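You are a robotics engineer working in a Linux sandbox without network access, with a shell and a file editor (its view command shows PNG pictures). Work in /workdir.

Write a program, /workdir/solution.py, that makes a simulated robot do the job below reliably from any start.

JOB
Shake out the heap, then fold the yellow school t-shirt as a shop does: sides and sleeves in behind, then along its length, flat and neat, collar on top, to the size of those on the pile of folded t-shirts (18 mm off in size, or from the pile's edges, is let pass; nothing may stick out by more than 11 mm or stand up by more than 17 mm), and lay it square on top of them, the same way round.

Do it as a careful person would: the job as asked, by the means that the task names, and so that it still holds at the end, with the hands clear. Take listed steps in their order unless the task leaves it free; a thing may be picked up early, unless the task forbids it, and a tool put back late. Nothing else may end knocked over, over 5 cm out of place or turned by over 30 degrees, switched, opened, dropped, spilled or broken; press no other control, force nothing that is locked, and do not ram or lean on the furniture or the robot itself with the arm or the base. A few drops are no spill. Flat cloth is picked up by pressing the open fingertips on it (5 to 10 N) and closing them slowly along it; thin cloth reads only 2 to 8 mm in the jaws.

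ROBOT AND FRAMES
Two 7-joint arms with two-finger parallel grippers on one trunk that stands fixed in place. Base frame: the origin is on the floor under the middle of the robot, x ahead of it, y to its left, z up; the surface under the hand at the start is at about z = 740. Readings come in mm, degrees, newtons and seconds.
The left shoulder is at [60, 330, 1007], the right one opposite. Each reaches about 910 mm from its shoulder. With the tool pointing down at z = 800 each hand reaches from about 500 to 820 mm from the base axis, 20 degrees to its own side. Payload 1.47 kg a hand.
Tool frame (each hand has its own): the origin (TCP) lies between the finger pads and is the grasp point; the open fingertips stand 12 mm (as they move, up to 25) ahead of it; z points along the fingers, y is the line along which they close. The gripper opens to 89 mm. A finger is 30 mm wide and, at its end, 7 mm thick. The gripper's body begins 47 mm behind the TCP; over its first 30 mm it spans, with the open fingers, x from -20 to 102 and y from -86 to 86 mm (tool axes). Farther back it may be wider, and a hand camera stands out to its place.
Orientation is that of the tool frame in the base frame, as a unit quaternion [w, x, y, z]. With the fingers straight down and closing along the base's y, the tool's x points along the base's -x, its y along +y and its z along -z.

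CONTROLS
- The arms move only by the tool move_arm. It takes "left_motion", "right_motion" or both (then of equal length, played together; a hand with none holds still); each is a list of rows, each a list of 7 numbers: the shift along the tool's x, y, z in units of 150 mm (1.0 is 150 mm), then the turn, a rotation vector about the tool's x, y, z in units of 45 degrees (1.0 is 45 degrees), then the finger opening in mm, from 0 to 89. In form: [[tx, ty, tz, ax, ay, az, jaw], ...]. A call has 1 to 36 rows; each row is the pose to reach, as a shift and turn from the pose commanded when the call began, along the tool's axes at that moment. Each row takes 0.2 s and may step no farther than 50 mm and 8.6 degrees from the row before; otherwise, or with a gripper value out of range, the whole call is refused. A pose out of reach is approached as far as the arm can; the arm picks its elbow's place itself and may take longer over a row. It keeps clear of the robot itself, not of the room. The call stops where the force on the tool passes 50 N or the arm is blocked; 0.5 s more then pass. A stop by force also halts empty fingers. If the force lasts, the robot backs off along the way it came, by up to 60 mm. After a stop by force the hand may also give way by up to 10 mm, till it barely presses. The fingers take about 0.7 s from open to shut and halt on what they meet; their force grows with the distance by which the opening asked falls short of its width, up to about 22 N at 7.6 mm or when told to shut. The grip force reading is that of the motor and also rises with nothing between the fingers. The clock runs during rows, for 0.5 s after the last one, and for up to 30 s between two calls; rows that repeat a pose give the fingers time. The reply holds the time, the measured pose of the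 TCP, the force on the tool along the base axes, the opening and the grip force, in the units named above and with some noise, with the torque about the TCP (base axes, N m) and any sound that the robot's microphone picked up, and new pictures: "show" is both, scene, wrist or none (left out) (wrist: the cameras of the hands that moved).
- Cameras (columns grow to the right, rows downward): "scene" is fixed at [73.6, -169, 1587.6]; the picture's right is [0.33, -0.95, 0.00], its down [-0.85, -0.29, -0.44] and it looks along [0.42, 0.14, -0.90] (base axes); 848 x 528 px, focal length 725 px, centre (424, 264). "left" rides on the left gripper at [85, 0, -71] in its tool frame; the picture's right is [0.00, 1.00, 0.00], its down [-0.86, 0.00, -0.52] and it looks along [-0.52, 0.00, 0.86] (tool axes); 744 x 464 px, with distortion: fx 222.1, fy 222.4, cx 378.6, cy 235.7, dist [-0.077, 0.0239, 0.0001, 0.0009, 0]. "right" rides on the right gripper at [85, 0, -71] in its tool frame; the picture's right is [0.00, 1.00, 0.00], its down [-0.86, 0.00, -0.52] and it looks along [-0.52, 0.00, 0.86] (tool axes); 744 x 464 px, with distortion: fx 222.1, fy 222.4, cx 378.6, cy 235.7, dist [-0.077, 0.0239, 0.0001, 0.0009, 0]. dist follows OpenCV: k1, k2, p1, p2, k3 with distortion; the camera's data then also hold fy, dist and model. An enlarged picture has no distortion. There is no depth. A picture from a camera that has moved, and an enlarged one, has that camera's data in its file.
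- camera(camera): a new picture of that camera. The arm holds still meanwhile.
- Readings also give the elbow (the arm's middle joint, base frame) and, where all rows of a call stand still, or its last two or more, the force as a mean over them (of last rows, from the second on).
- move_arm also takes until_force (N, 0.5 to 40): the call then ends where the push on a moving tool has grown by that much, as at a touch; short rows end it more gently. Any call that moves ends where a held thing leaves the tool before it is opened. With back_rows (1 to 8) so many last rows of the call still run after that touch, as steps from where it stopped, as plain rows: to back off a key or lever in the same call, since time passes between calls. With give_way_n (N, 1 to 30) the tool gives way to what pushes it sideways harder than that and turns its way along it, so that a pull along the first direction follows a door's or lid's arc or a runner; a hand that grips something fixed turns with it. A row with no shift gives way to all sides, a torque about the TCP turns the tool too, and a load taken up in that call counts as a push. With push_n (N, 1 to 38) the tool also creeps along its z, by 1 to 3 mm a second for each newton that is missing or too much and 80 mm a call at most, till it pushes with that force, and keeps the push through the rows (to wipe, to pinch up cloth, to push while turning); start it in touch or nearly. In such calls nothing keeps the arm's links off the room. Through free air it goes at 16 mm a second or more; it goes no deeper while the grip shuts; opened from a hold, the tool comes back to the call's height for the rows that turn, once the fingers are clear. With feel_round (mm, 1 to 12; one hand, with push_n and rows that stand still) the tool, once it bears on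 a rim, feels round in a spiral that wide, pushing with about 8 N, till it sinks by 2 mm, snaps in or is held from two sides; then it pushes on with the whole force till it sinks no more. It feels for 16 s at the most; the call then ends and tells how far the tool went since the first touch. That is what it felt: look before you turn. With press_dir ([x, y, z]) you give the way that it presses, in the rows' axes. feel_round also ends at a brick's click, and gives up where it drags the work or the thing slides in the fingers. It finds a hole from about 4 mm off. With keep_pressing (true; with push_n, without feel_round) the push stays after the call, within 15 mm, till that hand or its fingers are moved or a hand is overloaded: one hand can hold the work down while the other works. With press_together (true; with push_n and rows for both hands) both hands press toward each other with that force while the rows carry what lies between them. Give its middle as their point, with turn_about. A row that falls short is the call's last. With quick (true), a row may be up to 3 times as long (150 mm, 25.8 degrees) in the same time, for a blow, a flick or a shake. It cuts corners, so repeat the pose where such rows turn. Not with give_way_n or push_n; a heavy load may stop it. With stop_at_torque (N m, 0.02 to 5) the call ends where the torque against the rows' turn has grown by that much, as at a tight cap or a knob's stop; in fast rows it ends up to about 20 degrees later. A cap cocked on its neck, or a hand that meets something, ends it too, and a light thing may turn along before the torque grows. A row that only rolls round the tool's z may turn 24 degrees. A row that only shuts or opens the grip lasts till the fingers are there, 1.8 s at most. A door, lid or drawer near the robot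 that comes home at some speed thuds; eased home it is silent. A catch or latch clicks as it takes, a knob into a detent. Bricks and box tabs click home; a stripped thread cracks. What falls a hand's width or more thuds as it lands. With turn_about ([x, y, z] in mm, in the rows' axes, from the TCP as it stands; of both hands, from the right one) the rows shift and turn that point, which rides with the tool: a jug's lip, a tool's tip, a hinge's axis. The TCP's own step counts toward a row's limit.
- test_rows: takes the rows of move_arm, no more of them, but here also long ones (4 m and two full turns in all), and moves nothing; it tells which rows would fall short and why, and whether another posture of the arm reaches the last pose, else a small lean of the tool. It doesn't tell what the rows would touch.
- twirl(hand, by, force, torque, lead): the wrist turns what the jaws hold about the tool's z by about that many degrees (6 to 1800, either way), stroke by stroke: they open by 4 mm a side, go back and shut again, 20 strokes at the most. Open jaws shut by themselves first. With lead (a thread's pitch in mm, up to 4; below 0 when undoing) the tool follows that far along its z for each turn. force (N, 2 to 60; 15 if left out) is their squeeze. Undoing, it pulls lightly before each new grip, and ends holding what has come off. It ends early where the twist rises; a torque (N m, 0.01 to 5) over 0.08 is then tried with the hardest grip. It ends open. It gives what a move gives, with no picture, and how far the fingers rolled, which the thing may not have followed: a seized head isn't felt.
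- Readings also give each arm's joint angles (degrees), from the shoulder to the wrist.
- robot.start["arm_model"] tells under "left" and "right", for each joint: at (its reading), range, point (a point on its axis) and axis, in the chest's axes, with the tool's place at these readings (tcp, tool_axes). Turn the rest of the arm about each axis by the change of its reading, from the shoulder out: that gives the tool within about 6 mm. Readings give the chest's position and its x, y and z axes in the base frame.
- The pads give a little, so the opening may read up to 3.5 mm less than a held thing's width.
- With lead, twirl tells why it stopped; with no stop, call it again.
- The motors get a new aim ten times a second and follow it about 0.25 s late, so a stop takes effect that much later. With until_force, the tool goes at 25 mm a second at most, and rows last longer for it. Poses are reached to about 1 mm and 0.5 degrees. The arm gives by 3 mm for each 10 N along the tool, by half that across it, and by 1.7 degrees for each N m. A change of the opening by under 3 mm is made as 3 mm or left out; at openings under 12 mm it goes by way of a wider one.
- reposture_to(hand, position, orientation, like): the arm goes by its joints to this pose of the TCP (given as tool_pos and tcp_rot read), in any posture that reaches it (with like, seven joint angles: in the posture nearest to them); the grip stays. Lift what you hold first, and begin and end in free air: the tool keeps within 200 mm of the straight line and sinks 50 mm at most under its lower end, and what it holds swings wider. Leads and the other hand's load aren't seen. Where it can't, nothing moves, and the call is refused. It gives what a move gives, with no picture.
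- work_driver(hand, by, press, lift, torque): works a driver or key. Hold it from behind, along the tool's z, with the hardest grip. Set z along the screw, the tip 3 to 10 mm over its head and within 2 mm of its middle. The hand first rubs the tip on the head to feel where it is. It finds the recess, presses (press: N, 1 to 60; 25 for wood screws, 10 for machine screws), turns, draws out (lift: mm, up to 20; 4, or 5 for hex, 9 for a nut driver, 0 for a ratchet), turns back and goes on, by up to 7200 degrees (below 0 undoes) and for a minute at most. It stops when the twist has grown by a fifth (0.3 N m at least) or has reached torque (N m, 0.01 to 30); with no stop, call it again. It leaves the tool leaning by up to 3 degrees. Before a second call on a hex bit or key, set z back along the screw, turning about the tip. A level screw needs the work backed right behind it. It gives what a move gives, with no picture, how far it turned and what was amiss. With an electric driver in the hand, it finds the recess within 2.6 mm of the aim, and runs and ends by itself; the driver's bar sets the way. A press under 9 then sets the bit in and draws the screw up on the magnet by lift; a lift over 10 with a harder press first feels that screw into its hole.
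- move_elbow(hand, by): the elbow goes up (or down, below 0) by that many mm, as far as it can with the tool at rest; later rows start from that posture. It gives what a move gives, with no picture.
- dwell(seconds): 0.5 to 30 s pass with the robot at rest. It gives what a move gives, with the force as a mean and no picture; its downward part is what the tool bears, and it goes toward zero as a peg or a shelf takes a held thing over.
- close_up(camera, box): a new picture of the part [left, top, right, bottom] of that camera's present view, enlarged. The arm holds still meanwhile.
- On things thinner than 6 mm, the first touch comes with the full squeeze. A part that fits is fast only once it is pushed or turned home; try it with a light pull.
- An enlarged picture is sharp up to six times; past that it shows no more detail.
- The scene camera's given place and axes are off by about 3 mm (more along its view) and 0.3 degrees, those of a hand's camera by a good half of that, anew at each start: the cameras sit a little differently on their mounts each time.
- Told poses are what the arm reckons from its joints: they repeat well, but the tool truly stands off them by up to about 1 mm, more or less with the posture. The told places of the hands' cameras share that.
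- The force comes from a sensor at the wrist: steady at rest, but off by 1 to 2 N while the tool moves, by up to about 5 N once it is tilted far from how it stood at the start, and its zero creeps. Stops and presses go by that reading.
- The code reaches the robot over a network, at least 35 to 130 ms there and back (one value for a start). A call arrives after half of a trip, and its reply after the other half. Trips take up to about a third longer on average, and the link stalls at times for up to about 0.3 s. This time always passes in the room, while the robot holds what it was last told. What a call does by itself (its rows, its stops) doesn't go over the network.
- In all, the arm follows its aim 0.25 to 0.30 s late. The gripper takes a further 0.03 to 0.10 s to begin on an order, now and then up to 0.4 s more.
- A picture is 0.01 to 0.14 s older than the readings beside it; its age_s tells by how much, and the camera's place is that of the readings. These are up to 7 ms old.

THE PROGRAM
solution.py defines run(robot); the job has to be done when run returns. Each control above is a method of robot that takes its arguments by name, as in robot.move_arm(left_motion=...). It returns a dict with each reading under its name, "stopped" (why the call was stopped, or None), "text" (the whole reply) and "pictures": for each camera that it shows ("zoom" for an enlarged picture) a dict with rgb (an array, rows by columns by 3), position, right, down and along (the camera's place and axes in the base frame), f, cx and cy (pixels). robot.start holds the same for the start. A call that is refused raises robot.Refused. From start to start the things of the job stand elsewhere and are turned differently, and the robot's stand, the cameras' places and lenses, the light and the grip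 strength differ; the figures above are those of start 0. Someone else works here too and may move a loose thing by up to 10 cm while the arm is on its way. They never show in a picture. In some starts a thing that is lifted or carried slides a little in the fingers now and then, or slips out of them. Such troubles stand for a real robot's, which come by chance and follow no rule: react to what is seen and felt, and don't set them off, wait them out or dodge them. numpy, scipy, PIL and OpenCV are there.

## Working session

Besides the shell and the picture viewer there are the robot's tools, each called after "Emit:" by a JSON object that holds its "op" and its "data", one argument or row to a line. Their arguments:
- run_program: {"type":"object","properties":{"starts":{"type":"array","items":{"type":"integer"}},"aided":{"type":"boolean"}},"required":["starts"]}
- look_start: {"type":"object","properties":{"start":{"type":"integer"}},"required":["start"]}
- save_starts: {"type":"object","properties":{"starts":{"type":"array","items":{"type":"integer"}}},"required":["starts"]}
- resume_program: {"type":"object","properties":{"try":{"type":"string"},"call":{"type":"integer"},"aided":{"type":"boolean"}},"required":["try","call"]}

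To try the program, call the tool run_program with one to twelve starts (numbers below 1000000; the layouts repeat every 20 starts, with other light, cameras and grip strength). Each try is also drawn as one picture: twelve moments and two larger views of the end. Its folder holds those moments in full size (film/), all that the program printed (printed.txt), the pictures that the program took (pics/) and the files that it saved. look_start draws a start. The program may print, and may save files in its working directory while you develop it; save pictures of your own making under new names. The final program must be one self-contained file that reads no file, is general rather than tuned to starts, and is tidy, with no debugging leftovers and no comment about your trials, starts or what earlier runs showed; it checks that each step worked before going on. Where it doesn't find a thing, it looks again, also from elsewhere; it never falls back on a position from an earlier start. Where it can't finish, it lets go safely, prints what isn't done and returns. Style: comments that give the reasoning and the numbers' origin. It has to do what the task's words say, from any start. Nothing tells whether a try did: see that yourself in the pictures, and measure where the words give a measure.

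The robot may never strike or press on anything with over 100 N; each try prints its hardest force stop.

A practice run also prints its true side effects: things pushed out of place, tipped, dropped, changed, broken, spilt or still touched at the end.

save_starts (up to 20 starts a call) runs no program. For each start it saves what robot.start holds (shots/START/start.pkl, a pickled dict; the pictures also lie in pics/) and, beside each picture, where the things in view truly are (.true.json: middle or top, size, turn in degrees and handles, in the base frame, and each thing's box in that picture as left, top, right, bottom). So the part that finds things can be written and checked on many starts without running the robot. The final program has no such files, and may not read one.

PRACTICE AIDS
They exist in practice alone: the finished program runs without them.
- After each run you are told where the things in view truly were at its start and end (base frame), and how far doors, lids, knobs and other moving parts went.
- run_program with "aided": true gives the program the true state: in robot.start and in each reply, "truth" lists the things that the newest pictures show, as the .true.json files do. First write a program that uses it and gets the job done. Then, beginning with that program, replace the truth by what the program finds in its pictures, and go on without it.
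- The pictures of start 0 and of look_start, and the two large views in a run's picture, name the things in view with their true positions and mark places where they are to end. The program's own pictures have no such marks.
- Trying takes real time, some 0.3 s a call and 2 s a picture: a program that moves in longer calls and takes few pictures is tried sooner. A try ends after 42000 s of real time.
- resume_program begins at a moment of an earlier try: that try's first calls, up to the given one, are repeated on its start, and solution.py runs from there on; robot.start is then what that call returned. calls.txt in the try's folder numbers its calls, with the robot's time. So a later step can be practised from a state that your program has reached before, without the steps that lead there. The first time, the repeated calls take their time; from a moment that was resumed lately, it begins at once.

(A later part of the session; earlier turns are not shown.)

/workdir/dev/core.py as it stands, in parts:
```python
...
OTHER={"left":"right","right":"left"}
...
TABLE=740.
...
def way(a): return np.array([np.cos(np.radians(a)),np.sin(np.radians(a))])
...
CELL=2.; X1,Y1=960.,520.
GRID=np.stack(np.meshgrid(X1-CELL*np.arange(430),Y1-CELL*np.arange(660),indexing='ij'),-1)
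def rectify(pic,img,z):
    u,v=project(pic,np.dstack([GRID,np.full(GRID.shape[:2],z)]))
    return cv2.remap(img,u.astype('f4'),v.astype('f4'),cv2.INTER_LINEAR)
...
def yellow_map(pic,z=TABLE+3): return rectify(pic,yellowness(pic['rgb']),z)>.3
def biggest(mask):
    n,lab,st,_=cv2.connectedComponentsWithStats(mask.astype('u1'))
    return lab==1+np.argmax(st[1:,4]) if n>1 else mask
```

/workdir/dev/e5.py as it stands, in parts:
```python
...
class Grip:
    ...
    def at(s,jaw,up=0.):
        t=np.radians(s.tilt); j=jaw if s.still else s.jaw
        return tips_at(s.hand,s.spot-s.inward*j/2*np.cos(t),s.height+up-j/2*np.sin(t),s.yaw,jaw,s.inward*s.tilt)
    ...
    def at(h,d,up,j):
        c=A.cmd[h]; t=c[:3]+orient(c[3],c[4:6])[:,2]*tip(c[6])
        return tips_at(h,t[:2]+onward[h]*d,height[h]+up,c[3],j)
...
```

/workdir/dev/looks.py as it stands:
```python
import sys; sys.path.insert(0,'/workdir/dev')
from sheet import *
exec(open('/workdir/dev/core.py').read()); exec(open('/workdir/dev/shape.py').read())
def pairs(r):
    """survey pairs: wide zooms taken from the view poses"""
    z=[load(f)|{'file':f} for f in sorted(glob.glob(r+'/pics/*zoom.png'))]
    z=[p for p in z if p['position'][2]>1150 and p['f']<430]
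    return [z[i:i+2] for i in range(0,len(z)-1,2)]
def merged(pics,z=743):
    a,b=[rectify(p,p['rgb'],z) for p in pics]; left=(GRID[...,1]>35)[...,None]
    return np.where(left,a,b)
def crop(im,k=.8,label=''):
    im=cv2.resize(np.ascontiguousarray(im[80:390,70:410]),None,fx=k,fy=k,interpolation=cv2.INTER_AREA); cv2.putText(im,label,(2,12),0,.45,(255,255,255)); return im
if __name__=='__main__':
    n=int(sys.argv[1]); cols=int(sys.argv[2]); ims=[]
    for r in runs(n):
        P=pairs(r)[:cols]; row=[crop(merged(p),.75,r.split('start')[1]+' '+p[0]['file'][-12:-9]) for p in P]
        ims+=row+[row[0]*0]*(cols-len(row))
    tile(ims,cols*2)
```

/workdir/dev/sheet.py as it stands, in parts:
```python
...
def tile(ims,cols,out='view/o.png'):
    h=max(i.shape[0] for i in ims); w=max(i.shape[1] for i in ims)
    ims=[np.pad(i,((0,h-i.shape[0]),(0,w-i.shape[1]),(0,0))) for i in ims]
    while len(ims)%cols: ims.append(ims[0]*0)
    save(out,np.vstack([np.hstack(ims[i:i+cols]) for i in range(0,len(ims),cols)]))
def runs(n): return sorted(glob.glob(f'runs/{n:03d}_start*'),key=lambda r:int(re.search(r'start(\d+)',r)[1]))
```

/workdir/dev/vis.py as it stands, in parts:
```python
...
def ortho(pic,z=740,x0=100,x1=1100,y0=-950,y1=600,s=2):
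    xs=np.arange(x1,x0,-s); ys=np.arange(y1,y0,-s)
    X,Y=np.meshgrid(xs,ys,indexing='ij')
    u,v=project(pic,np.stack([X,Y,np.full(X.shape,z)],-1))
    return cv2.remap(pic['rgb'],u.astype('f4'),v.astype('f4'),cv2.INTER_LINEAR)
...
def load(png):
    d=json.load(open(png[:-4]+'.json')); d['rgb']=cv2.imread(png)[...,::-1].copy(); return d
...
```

View /workdir/view/a.png

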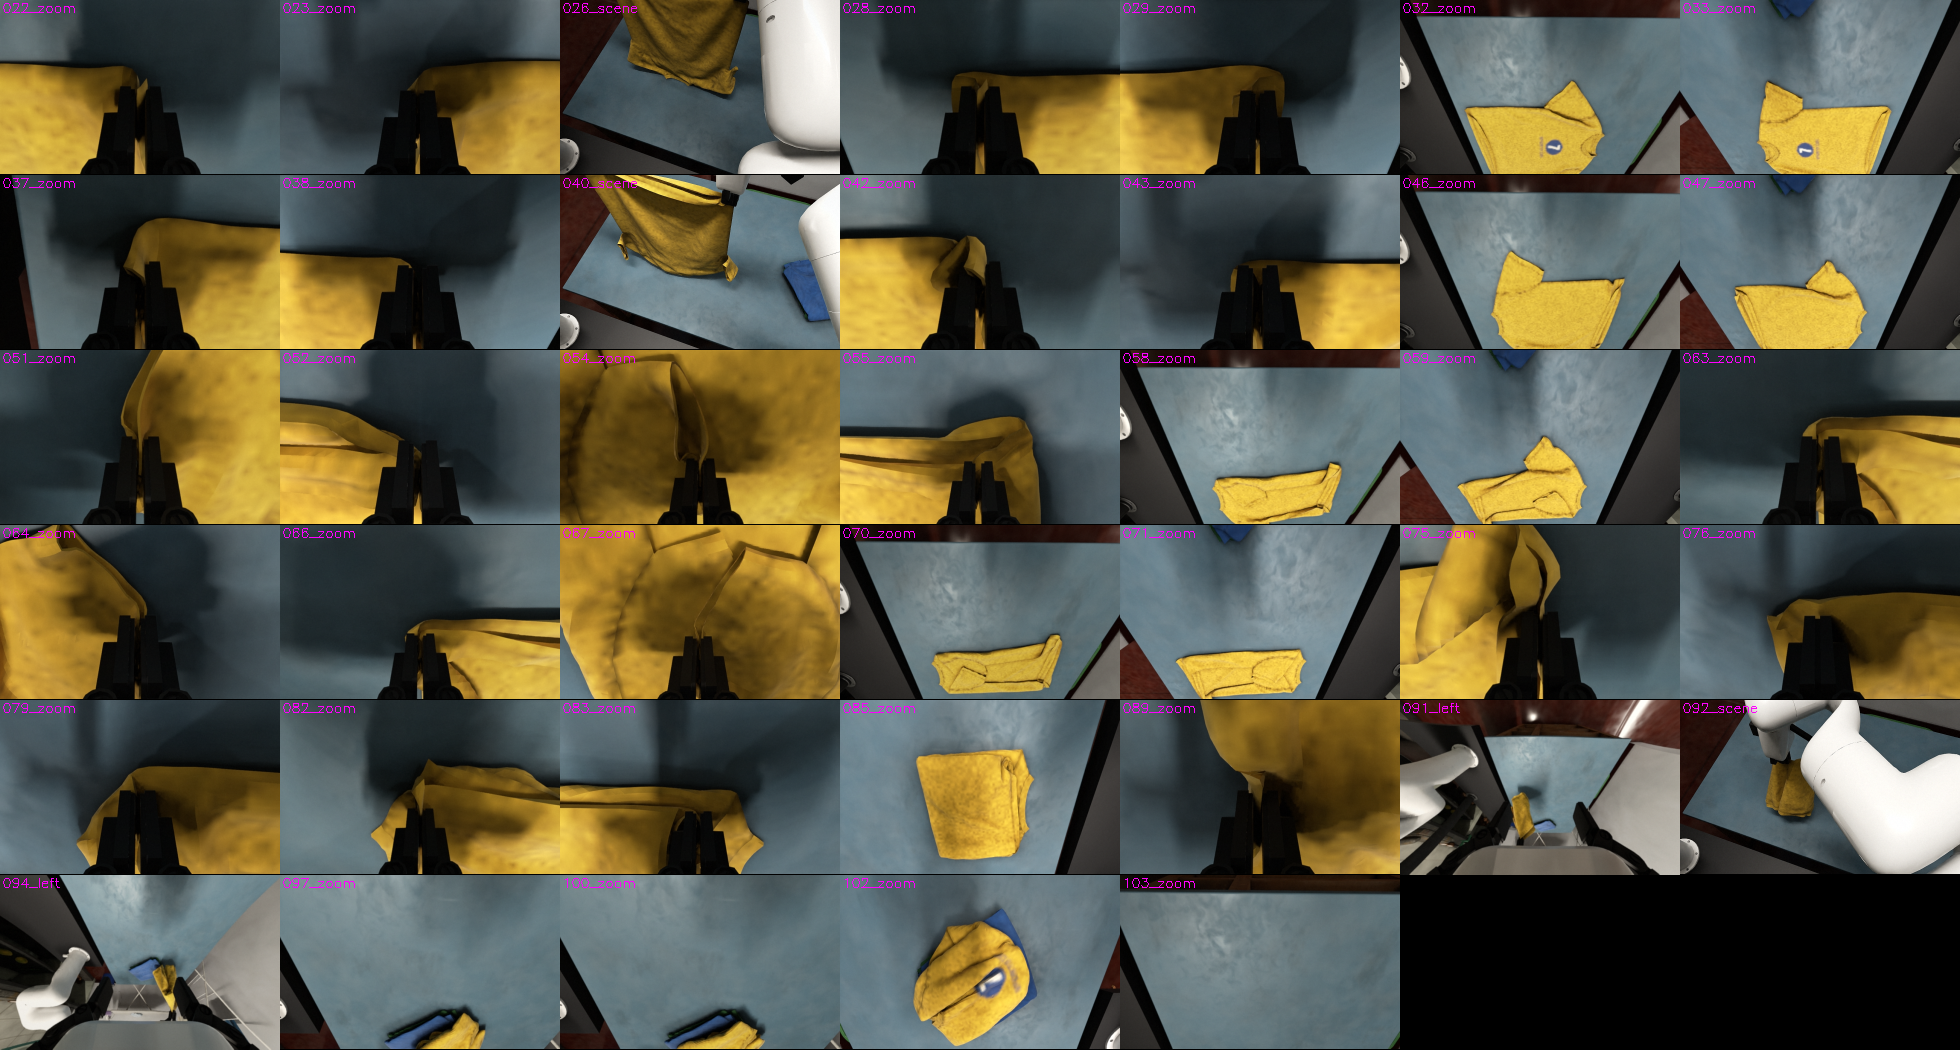

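```bash
cd /workdir; python3 - <<'E'
import sys; sys.path.insert(0,'dev')
from looks import *
P=pairs('runs/008_start0'); ims=[]
for p in P[1:5]:
    a,b=[ortho(q,743,200,840,-290,360,1.3) for q in p]; a[:,a.shape[1]//2:]=b[:,a.shape[1]//2:]; ims.append(a)
ims.append(ortho(load('runs/008_start0/pics/085_zoom.png'),752,240,640,-160,240,.8))
ims.append(ortho(load('runs/008_start0/pics/102_zoom.png'),790,305,705,-682,-282,.8))
tile(ims,3,'view/a.png')
E
grep SNAP runs/008_start0/log.txt | cut -c1-200
```

```text
SNAP laid0 n 3 own [[368.0, -81.0, 745.0], [440.0, -131.0, 746.0], [474.0, -182.0, 741.0], [377.0, 57.0, 749.0]] neck [510.0, -110.0, 749.0] open 0.3 top 821.0 corners [[366.0, 57.0, 749.0], [371.0, -
SNAP laid1 n 6 own [[351.0, 185.0, 742.0], [385.0, 101.0, 742.0], [518.0, 30.0, 751.0], [422.0, 509.0, 821.0]] neck [502.0, 289.0, 742.0] open 0.4 top 828.0 corners [[420.0, 510.0, 810.0], [341.0, 15.
SNAP look0 n 13 own [[667.0, 227.0, 742.0], [642.0, -118.0, 743.0], [337.0, -179.0, 750.0], [302.0, 336.0, 754.0]] neck [392.0, 78.0, 746.0] open 0.8 top 768.0 corners [[302.0, 336.0, 754.0], [300.0, 
SNAP lay0 hang n 19 own [[482.0, 211.0, 1209.0], [480.0, -136.0, 1208.0], [502.0, -156.0, 809.0], [504.0, 213.0, 815.0]] neck [469.0, 51.0, 749.0] open 0.1 top 1220.0 corners [[516.0, 211.0, 827.0], [
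SNAP look1 n 25 own [[237.0, 206.0, 755.0], [255.0, -133.0, 752.0], [632.0, -214.0, 748.0], [579.0, 287.0, 747.0]] neck [710.0, 51.0, 742.0] open 1.0 top 763.0 corners [[579.0, 287.0, 747.0], [237.0, 
SNAP lay1 hang n 31 own [[393.0, 216.0, 1224.0], [398.0, -117.0, 1207.0], [393.0, -172.0, 845.0], [358.0, 211.0, 821.0]] neck [383.0, 25.0, 765.0] open 0.1 top 1231.0 corners [[406.0, 239.0, 817.0], [
SNAP look2 n 37 own [[752.0, 227.0, 750.0], [743.0, -108.0, 758.0], [447.0, -207.0, 752.0], [391.0, 296.0, 741.0]] neck [310.0, 29.0, 742.0] open 0.9 top 763.0 corners [[752.0, 227.0, 750.0], [391.0, 
SNAP side0 n 47 own [[710.0, 197.0, 748.0], [733.0, 10.0, 749.0], [458.0, -206.0, 752.0], [414.0, -7.0, 754.0]] neck [311.0, 29.0, 742.0] open 0.7 top 774.0 corners [[748.0, 185.0, 743.0], [321.0, 131
SNAP side1 n 57 own [[711.0, 204.0, 744.0], [736.0, 11.0, 750.0], [410.0, 73.0, 761.0], [418.0, -6.0, 752.0]] neck [311.0, 29.0, 742.0] open 0.6 top 774.0 corners [[739.0, 205.0, 756.0], [321.0, 130.0
SNAP folded n 69 own [[347.0, 146.0, 742.0], [389.0, -31.0, 764.0], [421.0, 67.0, 757.0], [429.0, -11.0, 750.0]] neck [322.0, 23.0, 742.0] open 0.3 top 792.0 corners [[539.0, 143.0, 771.0], [347.0, 15
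SNAP bundle hang n 75 own [[365.0, 114.0, 804.0], [336.0, -42.0, 796.0], [324.0, 56.0, 857.0], [355.0, -9.0, 872.0]] neck [327.0, 21.0, 807.0] open 0.1 top 1056.0 corners [[426.0, 95.0, 980.0], [297.0
SNAP over pile n 77 own [[585.0, -381.0, 797.0], [604.0, -469.0, 790.0], [607.0, -404.0, 811.0], [648.0, -441.0, 850.0]] neck [628.0, -400.0, 803.0] open 0.1 top 1056.0 corners [[587.0, -328.0, 998.0]
SNAP on pile held n 82 own [[561.0, -384.0, 783.0], [600.0, -468.0, 783.0], [593.0, -419.0, 782.0], [603.0, -472.0, 795.0]] neck [614.0, -402.0, 779.0] open 0.2 top 830.0 corners [[574.0, -334.0, 797.
SNAP placed n 84 own [[561.0, -384.0, 783.0], [600.0, -468.0, 783.0], [593.0, -419.0, 782.0], [603.0, -472.0, 794.0]] neck [614.0, -402.0, 776.0] open 0.2 top 832.0 corners [[571.0, -334.0, 783.0], [4
```

View /workdir/view/a.png

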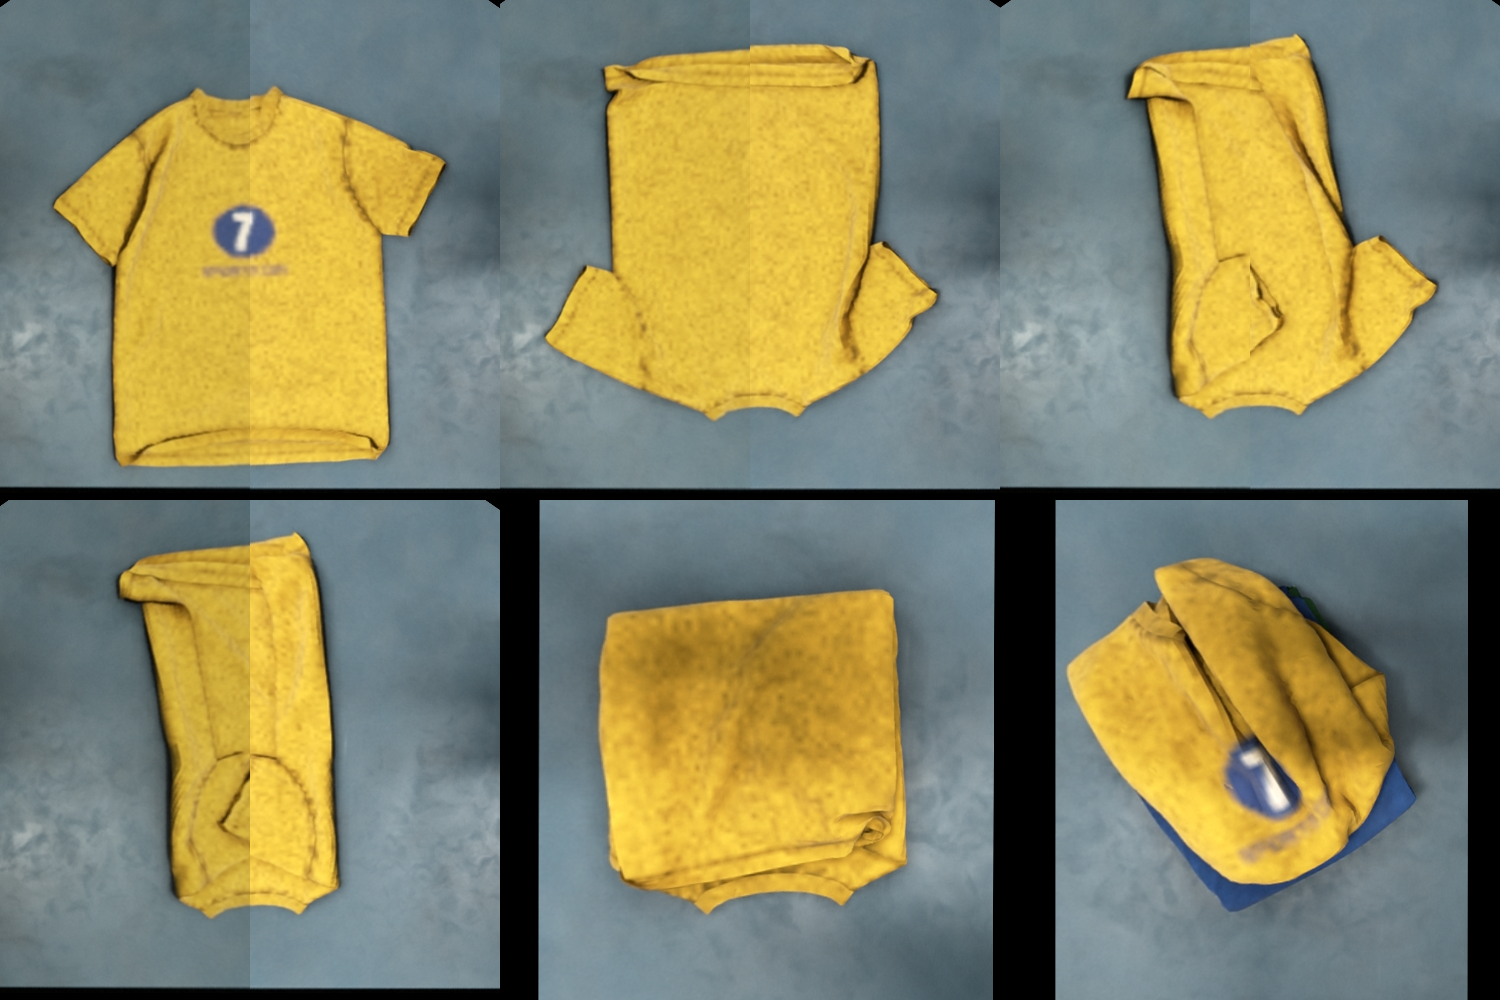

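```bash
cd /workdir
python3 - <<'E'
import sys; sys.path.insert(0,'dev')
from looks import *
ims=[]
for r,ns in ((3,(22,23,28,29)),(0,(22,23,28,29))):
    for n in ns: ims.append(cv2.resize(load(f'runs/008_start{r}/pics/{n:03d}_zoom.png')['rgb'],None,fx=.5,fy=.5,interpolation=cv2.INTER_AREA))
p=pairs('runs/008_start3')[1]
for q in p: ims.append(ortho(q,743,200,500,-200,250,1.2))
p=pairs('runs/008_start0')[1]
for q in p: ims.append(ortho(q,743,200,500,-200,250,1.2))
tile(ims,4,'view/a.png')
E
grep -A22 'HOLD hem' runs/008_start3/log.txt | cut -c1-170
```

```text
HOLD hem toward True [618.0, 167.1] [581.2, -144.7] [263, -277]
  #14 rows 8q t 46.3 dt 2.7 real 36 gap 204 
      left [634.9, 165.1, 762.7, 263.3, 0.0, 0.0, 34.0] off 4.7 0.2 open 34.0 F [-0.3, -0.7, 5.1]
      right [598.1, -146.7, 762.7, -276.7, 0.0, 0.0, 34.0] off 3.9 0.3 open 34.0 F [-0.2, 0.5, 4.6]
  #15 rows 6 t 48.3 dt 2.0 real 83 gap 204 
      left [618.0, 167.1, 776.6, 263.3, 0.0, 0.0, 0.0] off 0.9 0.2 open 4.9 F [-0.5, -0.1, 0.1]
      right [581.2, -144.7, 776.6, -276.7, 0.0, 0.0, 0.0] off 3.0 0.4 open 3.6 F [0.1, 0.0, 0.1]
  #18 rows 12q t 51.9 dt 3.6 real 101 gap 204 
      left [480.0, 193.0, 1219.0, 270.0, 0.0, 0.0, 0.0] off 1.2 0.0 open 4.9 F [0.3, -0.6, -0.6]
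      right [480.0, -123.0, 1219.0, -270.0, 0.0, 0.0, 0.0] off 1.7 0.2 open 3.6 F [0.4, 0.3, -0.7]
SNAP lay0 hang n 19 own [[481.0, 209.0, 1194.0], [481.0, -131.0, 1207.0], [489.0, -172.0, 812.0], [495.0, 205.0, 807.0]] neck [477.0, 46.0, 745.0] open 0.1 top 1217.0 cor
  #20 rows 15q t 56.6 dt 4.7 real 131 gap 206 
      left [285.0, 193.0, 771.6, 270.0, 0.0, 0.0, 0.0] off 1.4 0.4 open 4.9 F [-0.4, 0.0, 1.1]
      right [285.0, -123.0, 771.6, -270.0, 0.0, 0.0, 0.0] off 0.8 0.4 open 3.6 F [0.6, -0.3, 1.5]
  #23 rows 8q t 60.0 dt 3.4 real 54 gap 206 
      left [480.0, 305.0, 1120.0, 270.0, 0.0, -12.0, 89.0] off 1.6 0.4 open 88.7 F [-0.1, -0.4, 0.0]
      right [480.0, -235.0, 1120.0, -270.0, 0.0, 12.0, 89.0] off 1.8 0.3 open 88.7 F [0.1, -0.1, -0.1]
SNAP look1 n 25 own [[250.0, 208.0, 751.0], [255.0, -133.0, 748.0], [618.0, -204.0, 748.0], [588.0, 271.0, 743.0]] neck [717.0, 41.0, 744.0] open 0.9 top 765.0 corners [[
FIT score 755.9 outside 68.0 cover 0.9 hem 0.4 sh 0.9 badge 4432.0 a 184.5 t [717.6, 56.1]
HOLD sh105 toward True [641.7, 155.4] [658.4, -54.0] [275, -265]
  #26 rows 8q t 62.8 dt 2.8 real 35 gap 100 
      left [658.7, 156.7, 762.7, 274.5, 0.0, 0.0, 34.0] off 5.9 0.5 open 34.4 F [-1.1, 0.2, 5.3]
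      right [675.3, -52.6, 762.7, -265.5, 0.0, 0.0, 34.0] off 4.0 0.5 open 34.0 F [-1.0, -1.1, 5.5]
```

View /workdir/view/a.png

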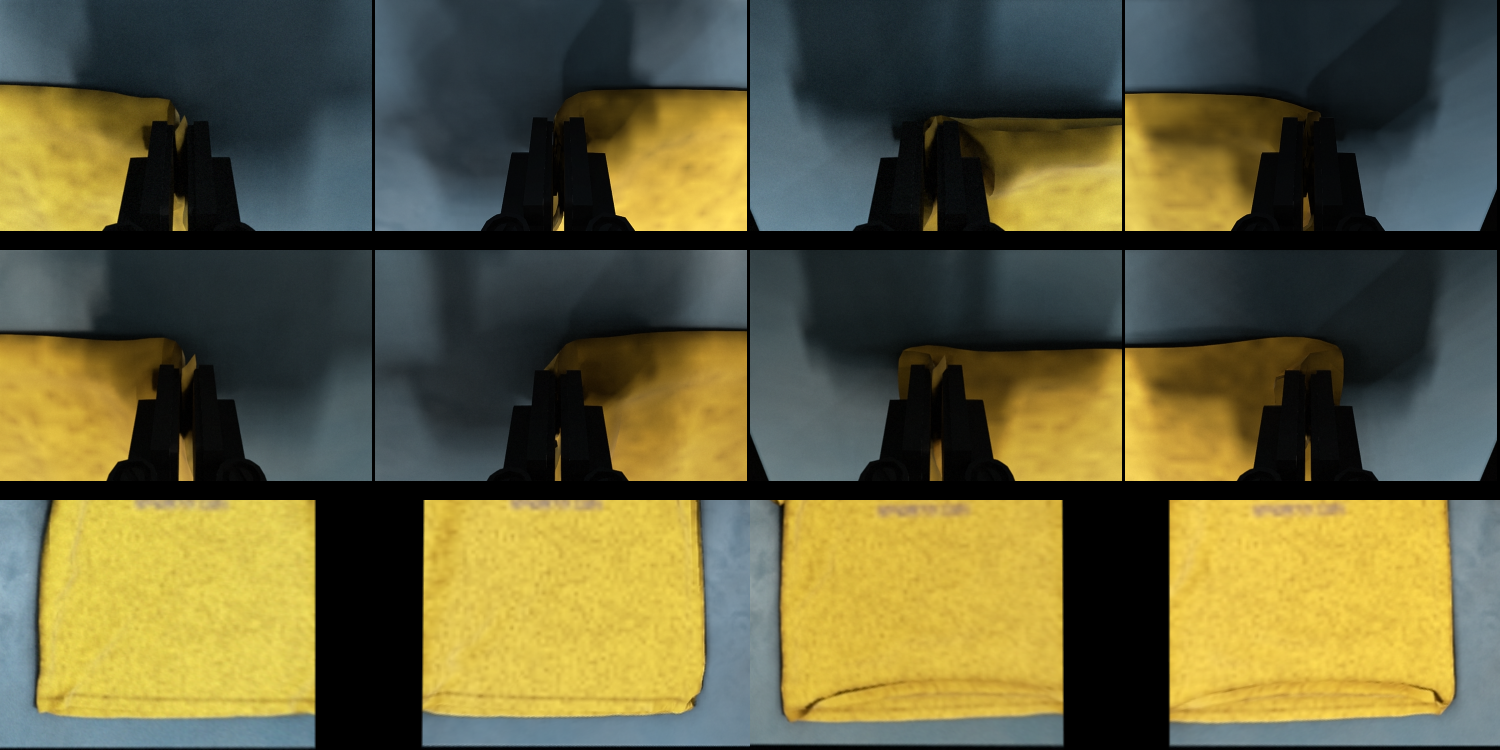

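```bash
cd /workdir; cat > dev/shape.py <<'E'

# Outline of the flat shirt, one half, as (down from the collar's tips, out from the middle line).
HALF=np.array([(12,0),(9,35),(0,59),(11,70),(47,150),(122,269),(218,211),(208,179),(466,176),(468,0)],float)
OUTLINE=np.vstack([HALF,HALF[-2:0:-1]*[1,-1]])
def resample(poly,step):
    P=np.vstack([poly,poly[:1]]); s=np.r_[0,np.cumsum(np.linalg.norm(np.diff(P,axis=0),axis=1))]
    t=np.arange(0,s[-1],step); return np.stack([np.interp(t,s,P[:,k]) for k in (0,1)],1)
def normals(P,k=2):
    d=np.roll(P,-k,0)-np.roll(P,k,0); n=np.stack([d[:,1],-d[:,0]],1); n/=np.linalg.norm(n,axis=1)[:,None]+1e-9
    return n*np.sign(np.sum(P[:,0]*np.roll(P[:,1],-1)-P[:,1]*np.roll(P[:,0],-1)))
def cells(P): return (np.array([X1,Y1])-P)/CELL
def outline_of(mask):
    cs,_=cv2.findContours(mask.astype('u1'),cv2.RETR_EXTERNAL,cv2.CHAIN_APPROX_NONE)
    c=max(cs,key=cv2.contourArea)[:,0,::-1]
    P=resample(np.array([X1,Y1])-c*CELL,3.); return P+normals(P,3)*CELL/2
def fill(poly):
    m=np.zeros(GRID.shape[:2],'u1'); cv2.fillPoly(m,[np.round(cells(poly)[:,::-1]*16).astype('i4')],1,shift=4); return m>0
def turn2(a): c,s=np.cos(a),np.sin(a); return np.array([[c,-s],[s,c]])
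EDGE=resample(OUTLINE,6.); EDGE_N=normals(EDGE,1)
DN,V=EDGE[:,0],abs(EDGE[:,1])
PART=dict(all=DN>-1,top=(DN<85),collar=(DN<36),hem=DN>340,sides=(DN>240)&(DN<450))
PART['body']=PART['collar']|PART['sides']
from scipy.spatial import cKDTree
class View:
    def __init__(s,pics,z=TABLE+3):
        seen=[rectify(p,np.ones(p['rgb'].shape[:2],'f4'),z)>.99 for p in pics]
        yel=[yellow_map(p,z) for p in pics]
        s.yellow=np.any(yel,0)&np.all([y|~v for y,v in zip(yel,seen)],0)
        s.mask=fill(outline_of(biggest(s.yellow))); s.P=GRID[s.mask]
        P=outline_of(s.mask); N=normals(P,3); s.rim=P,N; s.tree=cKDTree(np.hstack([P,25*N]))
    def badge(s,f):
        disc=np.linalg.norm(f.local(GRID)-[165,0],axis=-1)<55
        return float((disc&s.mask&~s.yellow).sum()*CELL**2)
    def nearest(s,p,n):
        i=s.tree.query(np.r_[p,25*n])[1]; return s.rim[0][i]
class Fit:
    def __init__(s,view,a,t,part='all'):
        P,N=view.rim; M,MN=EDGE[PART[part]],EDGE_N[PART[part]]
        for reach in (30,25,18,12,9,7,7):
            E=M@turn2(a).T+t; EN=MN@turn2(a).T
            d,i=view.tree.query(np.hstack([E,25*EN])); ok=d<reach+6
            if ok.sum()<10: break
            c=E[ok].mean(0); n=N[i[ok]]; e=E[ok]-c
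            J=np.c_[n,(e[:,0]*n[:,1]-e[:,1]*n[:,0])/150]; r=np.sum((P[i[ok]]-E[ok])*n,1)
            x=np.linalg.solve(J.T@J+.5*np.eye(3),J.T@r); da=x[2]/150
            t=turn2(da)@(t-c)+c+x[:2]; a+=da
        s.a,s.t=a,t; s.axis=way(np.degrees(a))
        s.d=view.tree.query(np.hstack([s.place(EDGE),25*EDGE_N@turn2(a).T]))[0]
        s.match=np.exp(-(s.d/9)**2); s.score=6*s.match.sum()
        m=fill(s.place(OUTLINE)); s.outside=(view.mask&~m).sum()*CELL**2/100; s.cover=(view.mask&m).sum()/m.sum()
    def place(s,p): return np.asarray(p,float)@turn2(s.a).T+s.t
    def local(s,p): return (np.asarray(p,float)-s.t)@turn2(s.a)
    def shown(s,part,tol=14):
        return min(float(np.mean(s.d[PART[part]&(k*EDGE[:,1]>=0)]<tol)) for k in (1,-1))
def guesses(view,part='all',keep=12):
    P,N=view.rim; Ps,Ns=P[::3],N[::3]; cand=[]; M,MN=EDGE[PART[part]][::2],EDGE_N[PART[part]][::2]
    for a in np.radians(np.arange(0,360,5)):
        E=M@turn2(a).T; i,j=np.nonzero(MN@turn2(a).T@Ns.T>.97)
        T=Ps[j]-E[i]; k=((T+600)//8).astype(int)
        H=np.zeros((300,300),'f4'); np.add.at(H,tuple(np.clip(k,0,299).T),1); H=cv2.GaussianBlur(H,(5,5),.9)
        b=np.unravel_index(np.argmax(H),H.shape); cand.append((H[b],a,np.array(b)*8.-596))
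    cand.sort(key=lambda c:-c[0]); return [(a,t) for _,a,t in cand[:keep]]
def best_fit(view,part):
    F=[Fit(view,a,t,part) for a,t in guesses(view)+guesses(view,part,8)]
    return max(F,key=lambda f:f.match[PART[part]].mean()*1000+.3*f.score-2*f.outside)
E
cat > dev/t_cls.py <<'E'
import sys; sys.path.insert(0,'dev')
from looks import *
ims=[]; n=int(sys.argv[1]); cols=int(sys.argv[2])
for r in runs(n):
    P=pairs(r)[:cols]
    for p in P:
        v=View(p); im=merged(p).copy(); txt=''
        for part,col in (('top',(255,0,0)),('hem',(0,0,255)),('body',(0,200,0))):
            f=best_fit(v,part); sh=f.shown(part); txt+=f'{part[0]}{sh:.2f},{f.match[PART[part]].mean():.2f},o{f.outside:.0f} '
            if sh>.7:
                for q in cells(f.place(EDGE[PART[part]])): cv2.circle(im,(int(q[1]),int(q[0])),1,col,-1)
        im=crop(im,.75,r.split('start')[1]+f' b{v.badge(f):.0f} c{f.cover:.2f}'); 
        for k,t in enumerate(txt.split()): cv2.putText(im,t,(130,12+12*k),0,.4,(255,255,255))
        ims.append(im)
    ims+=[ims[0]*0]*(cols-len(P))
tile(ims,cols*2)
E
time python3 dev/t_cls.py 8 4
```

```text
real	0m23.677s
user	0m22.334s
sys	0m1.960s
```

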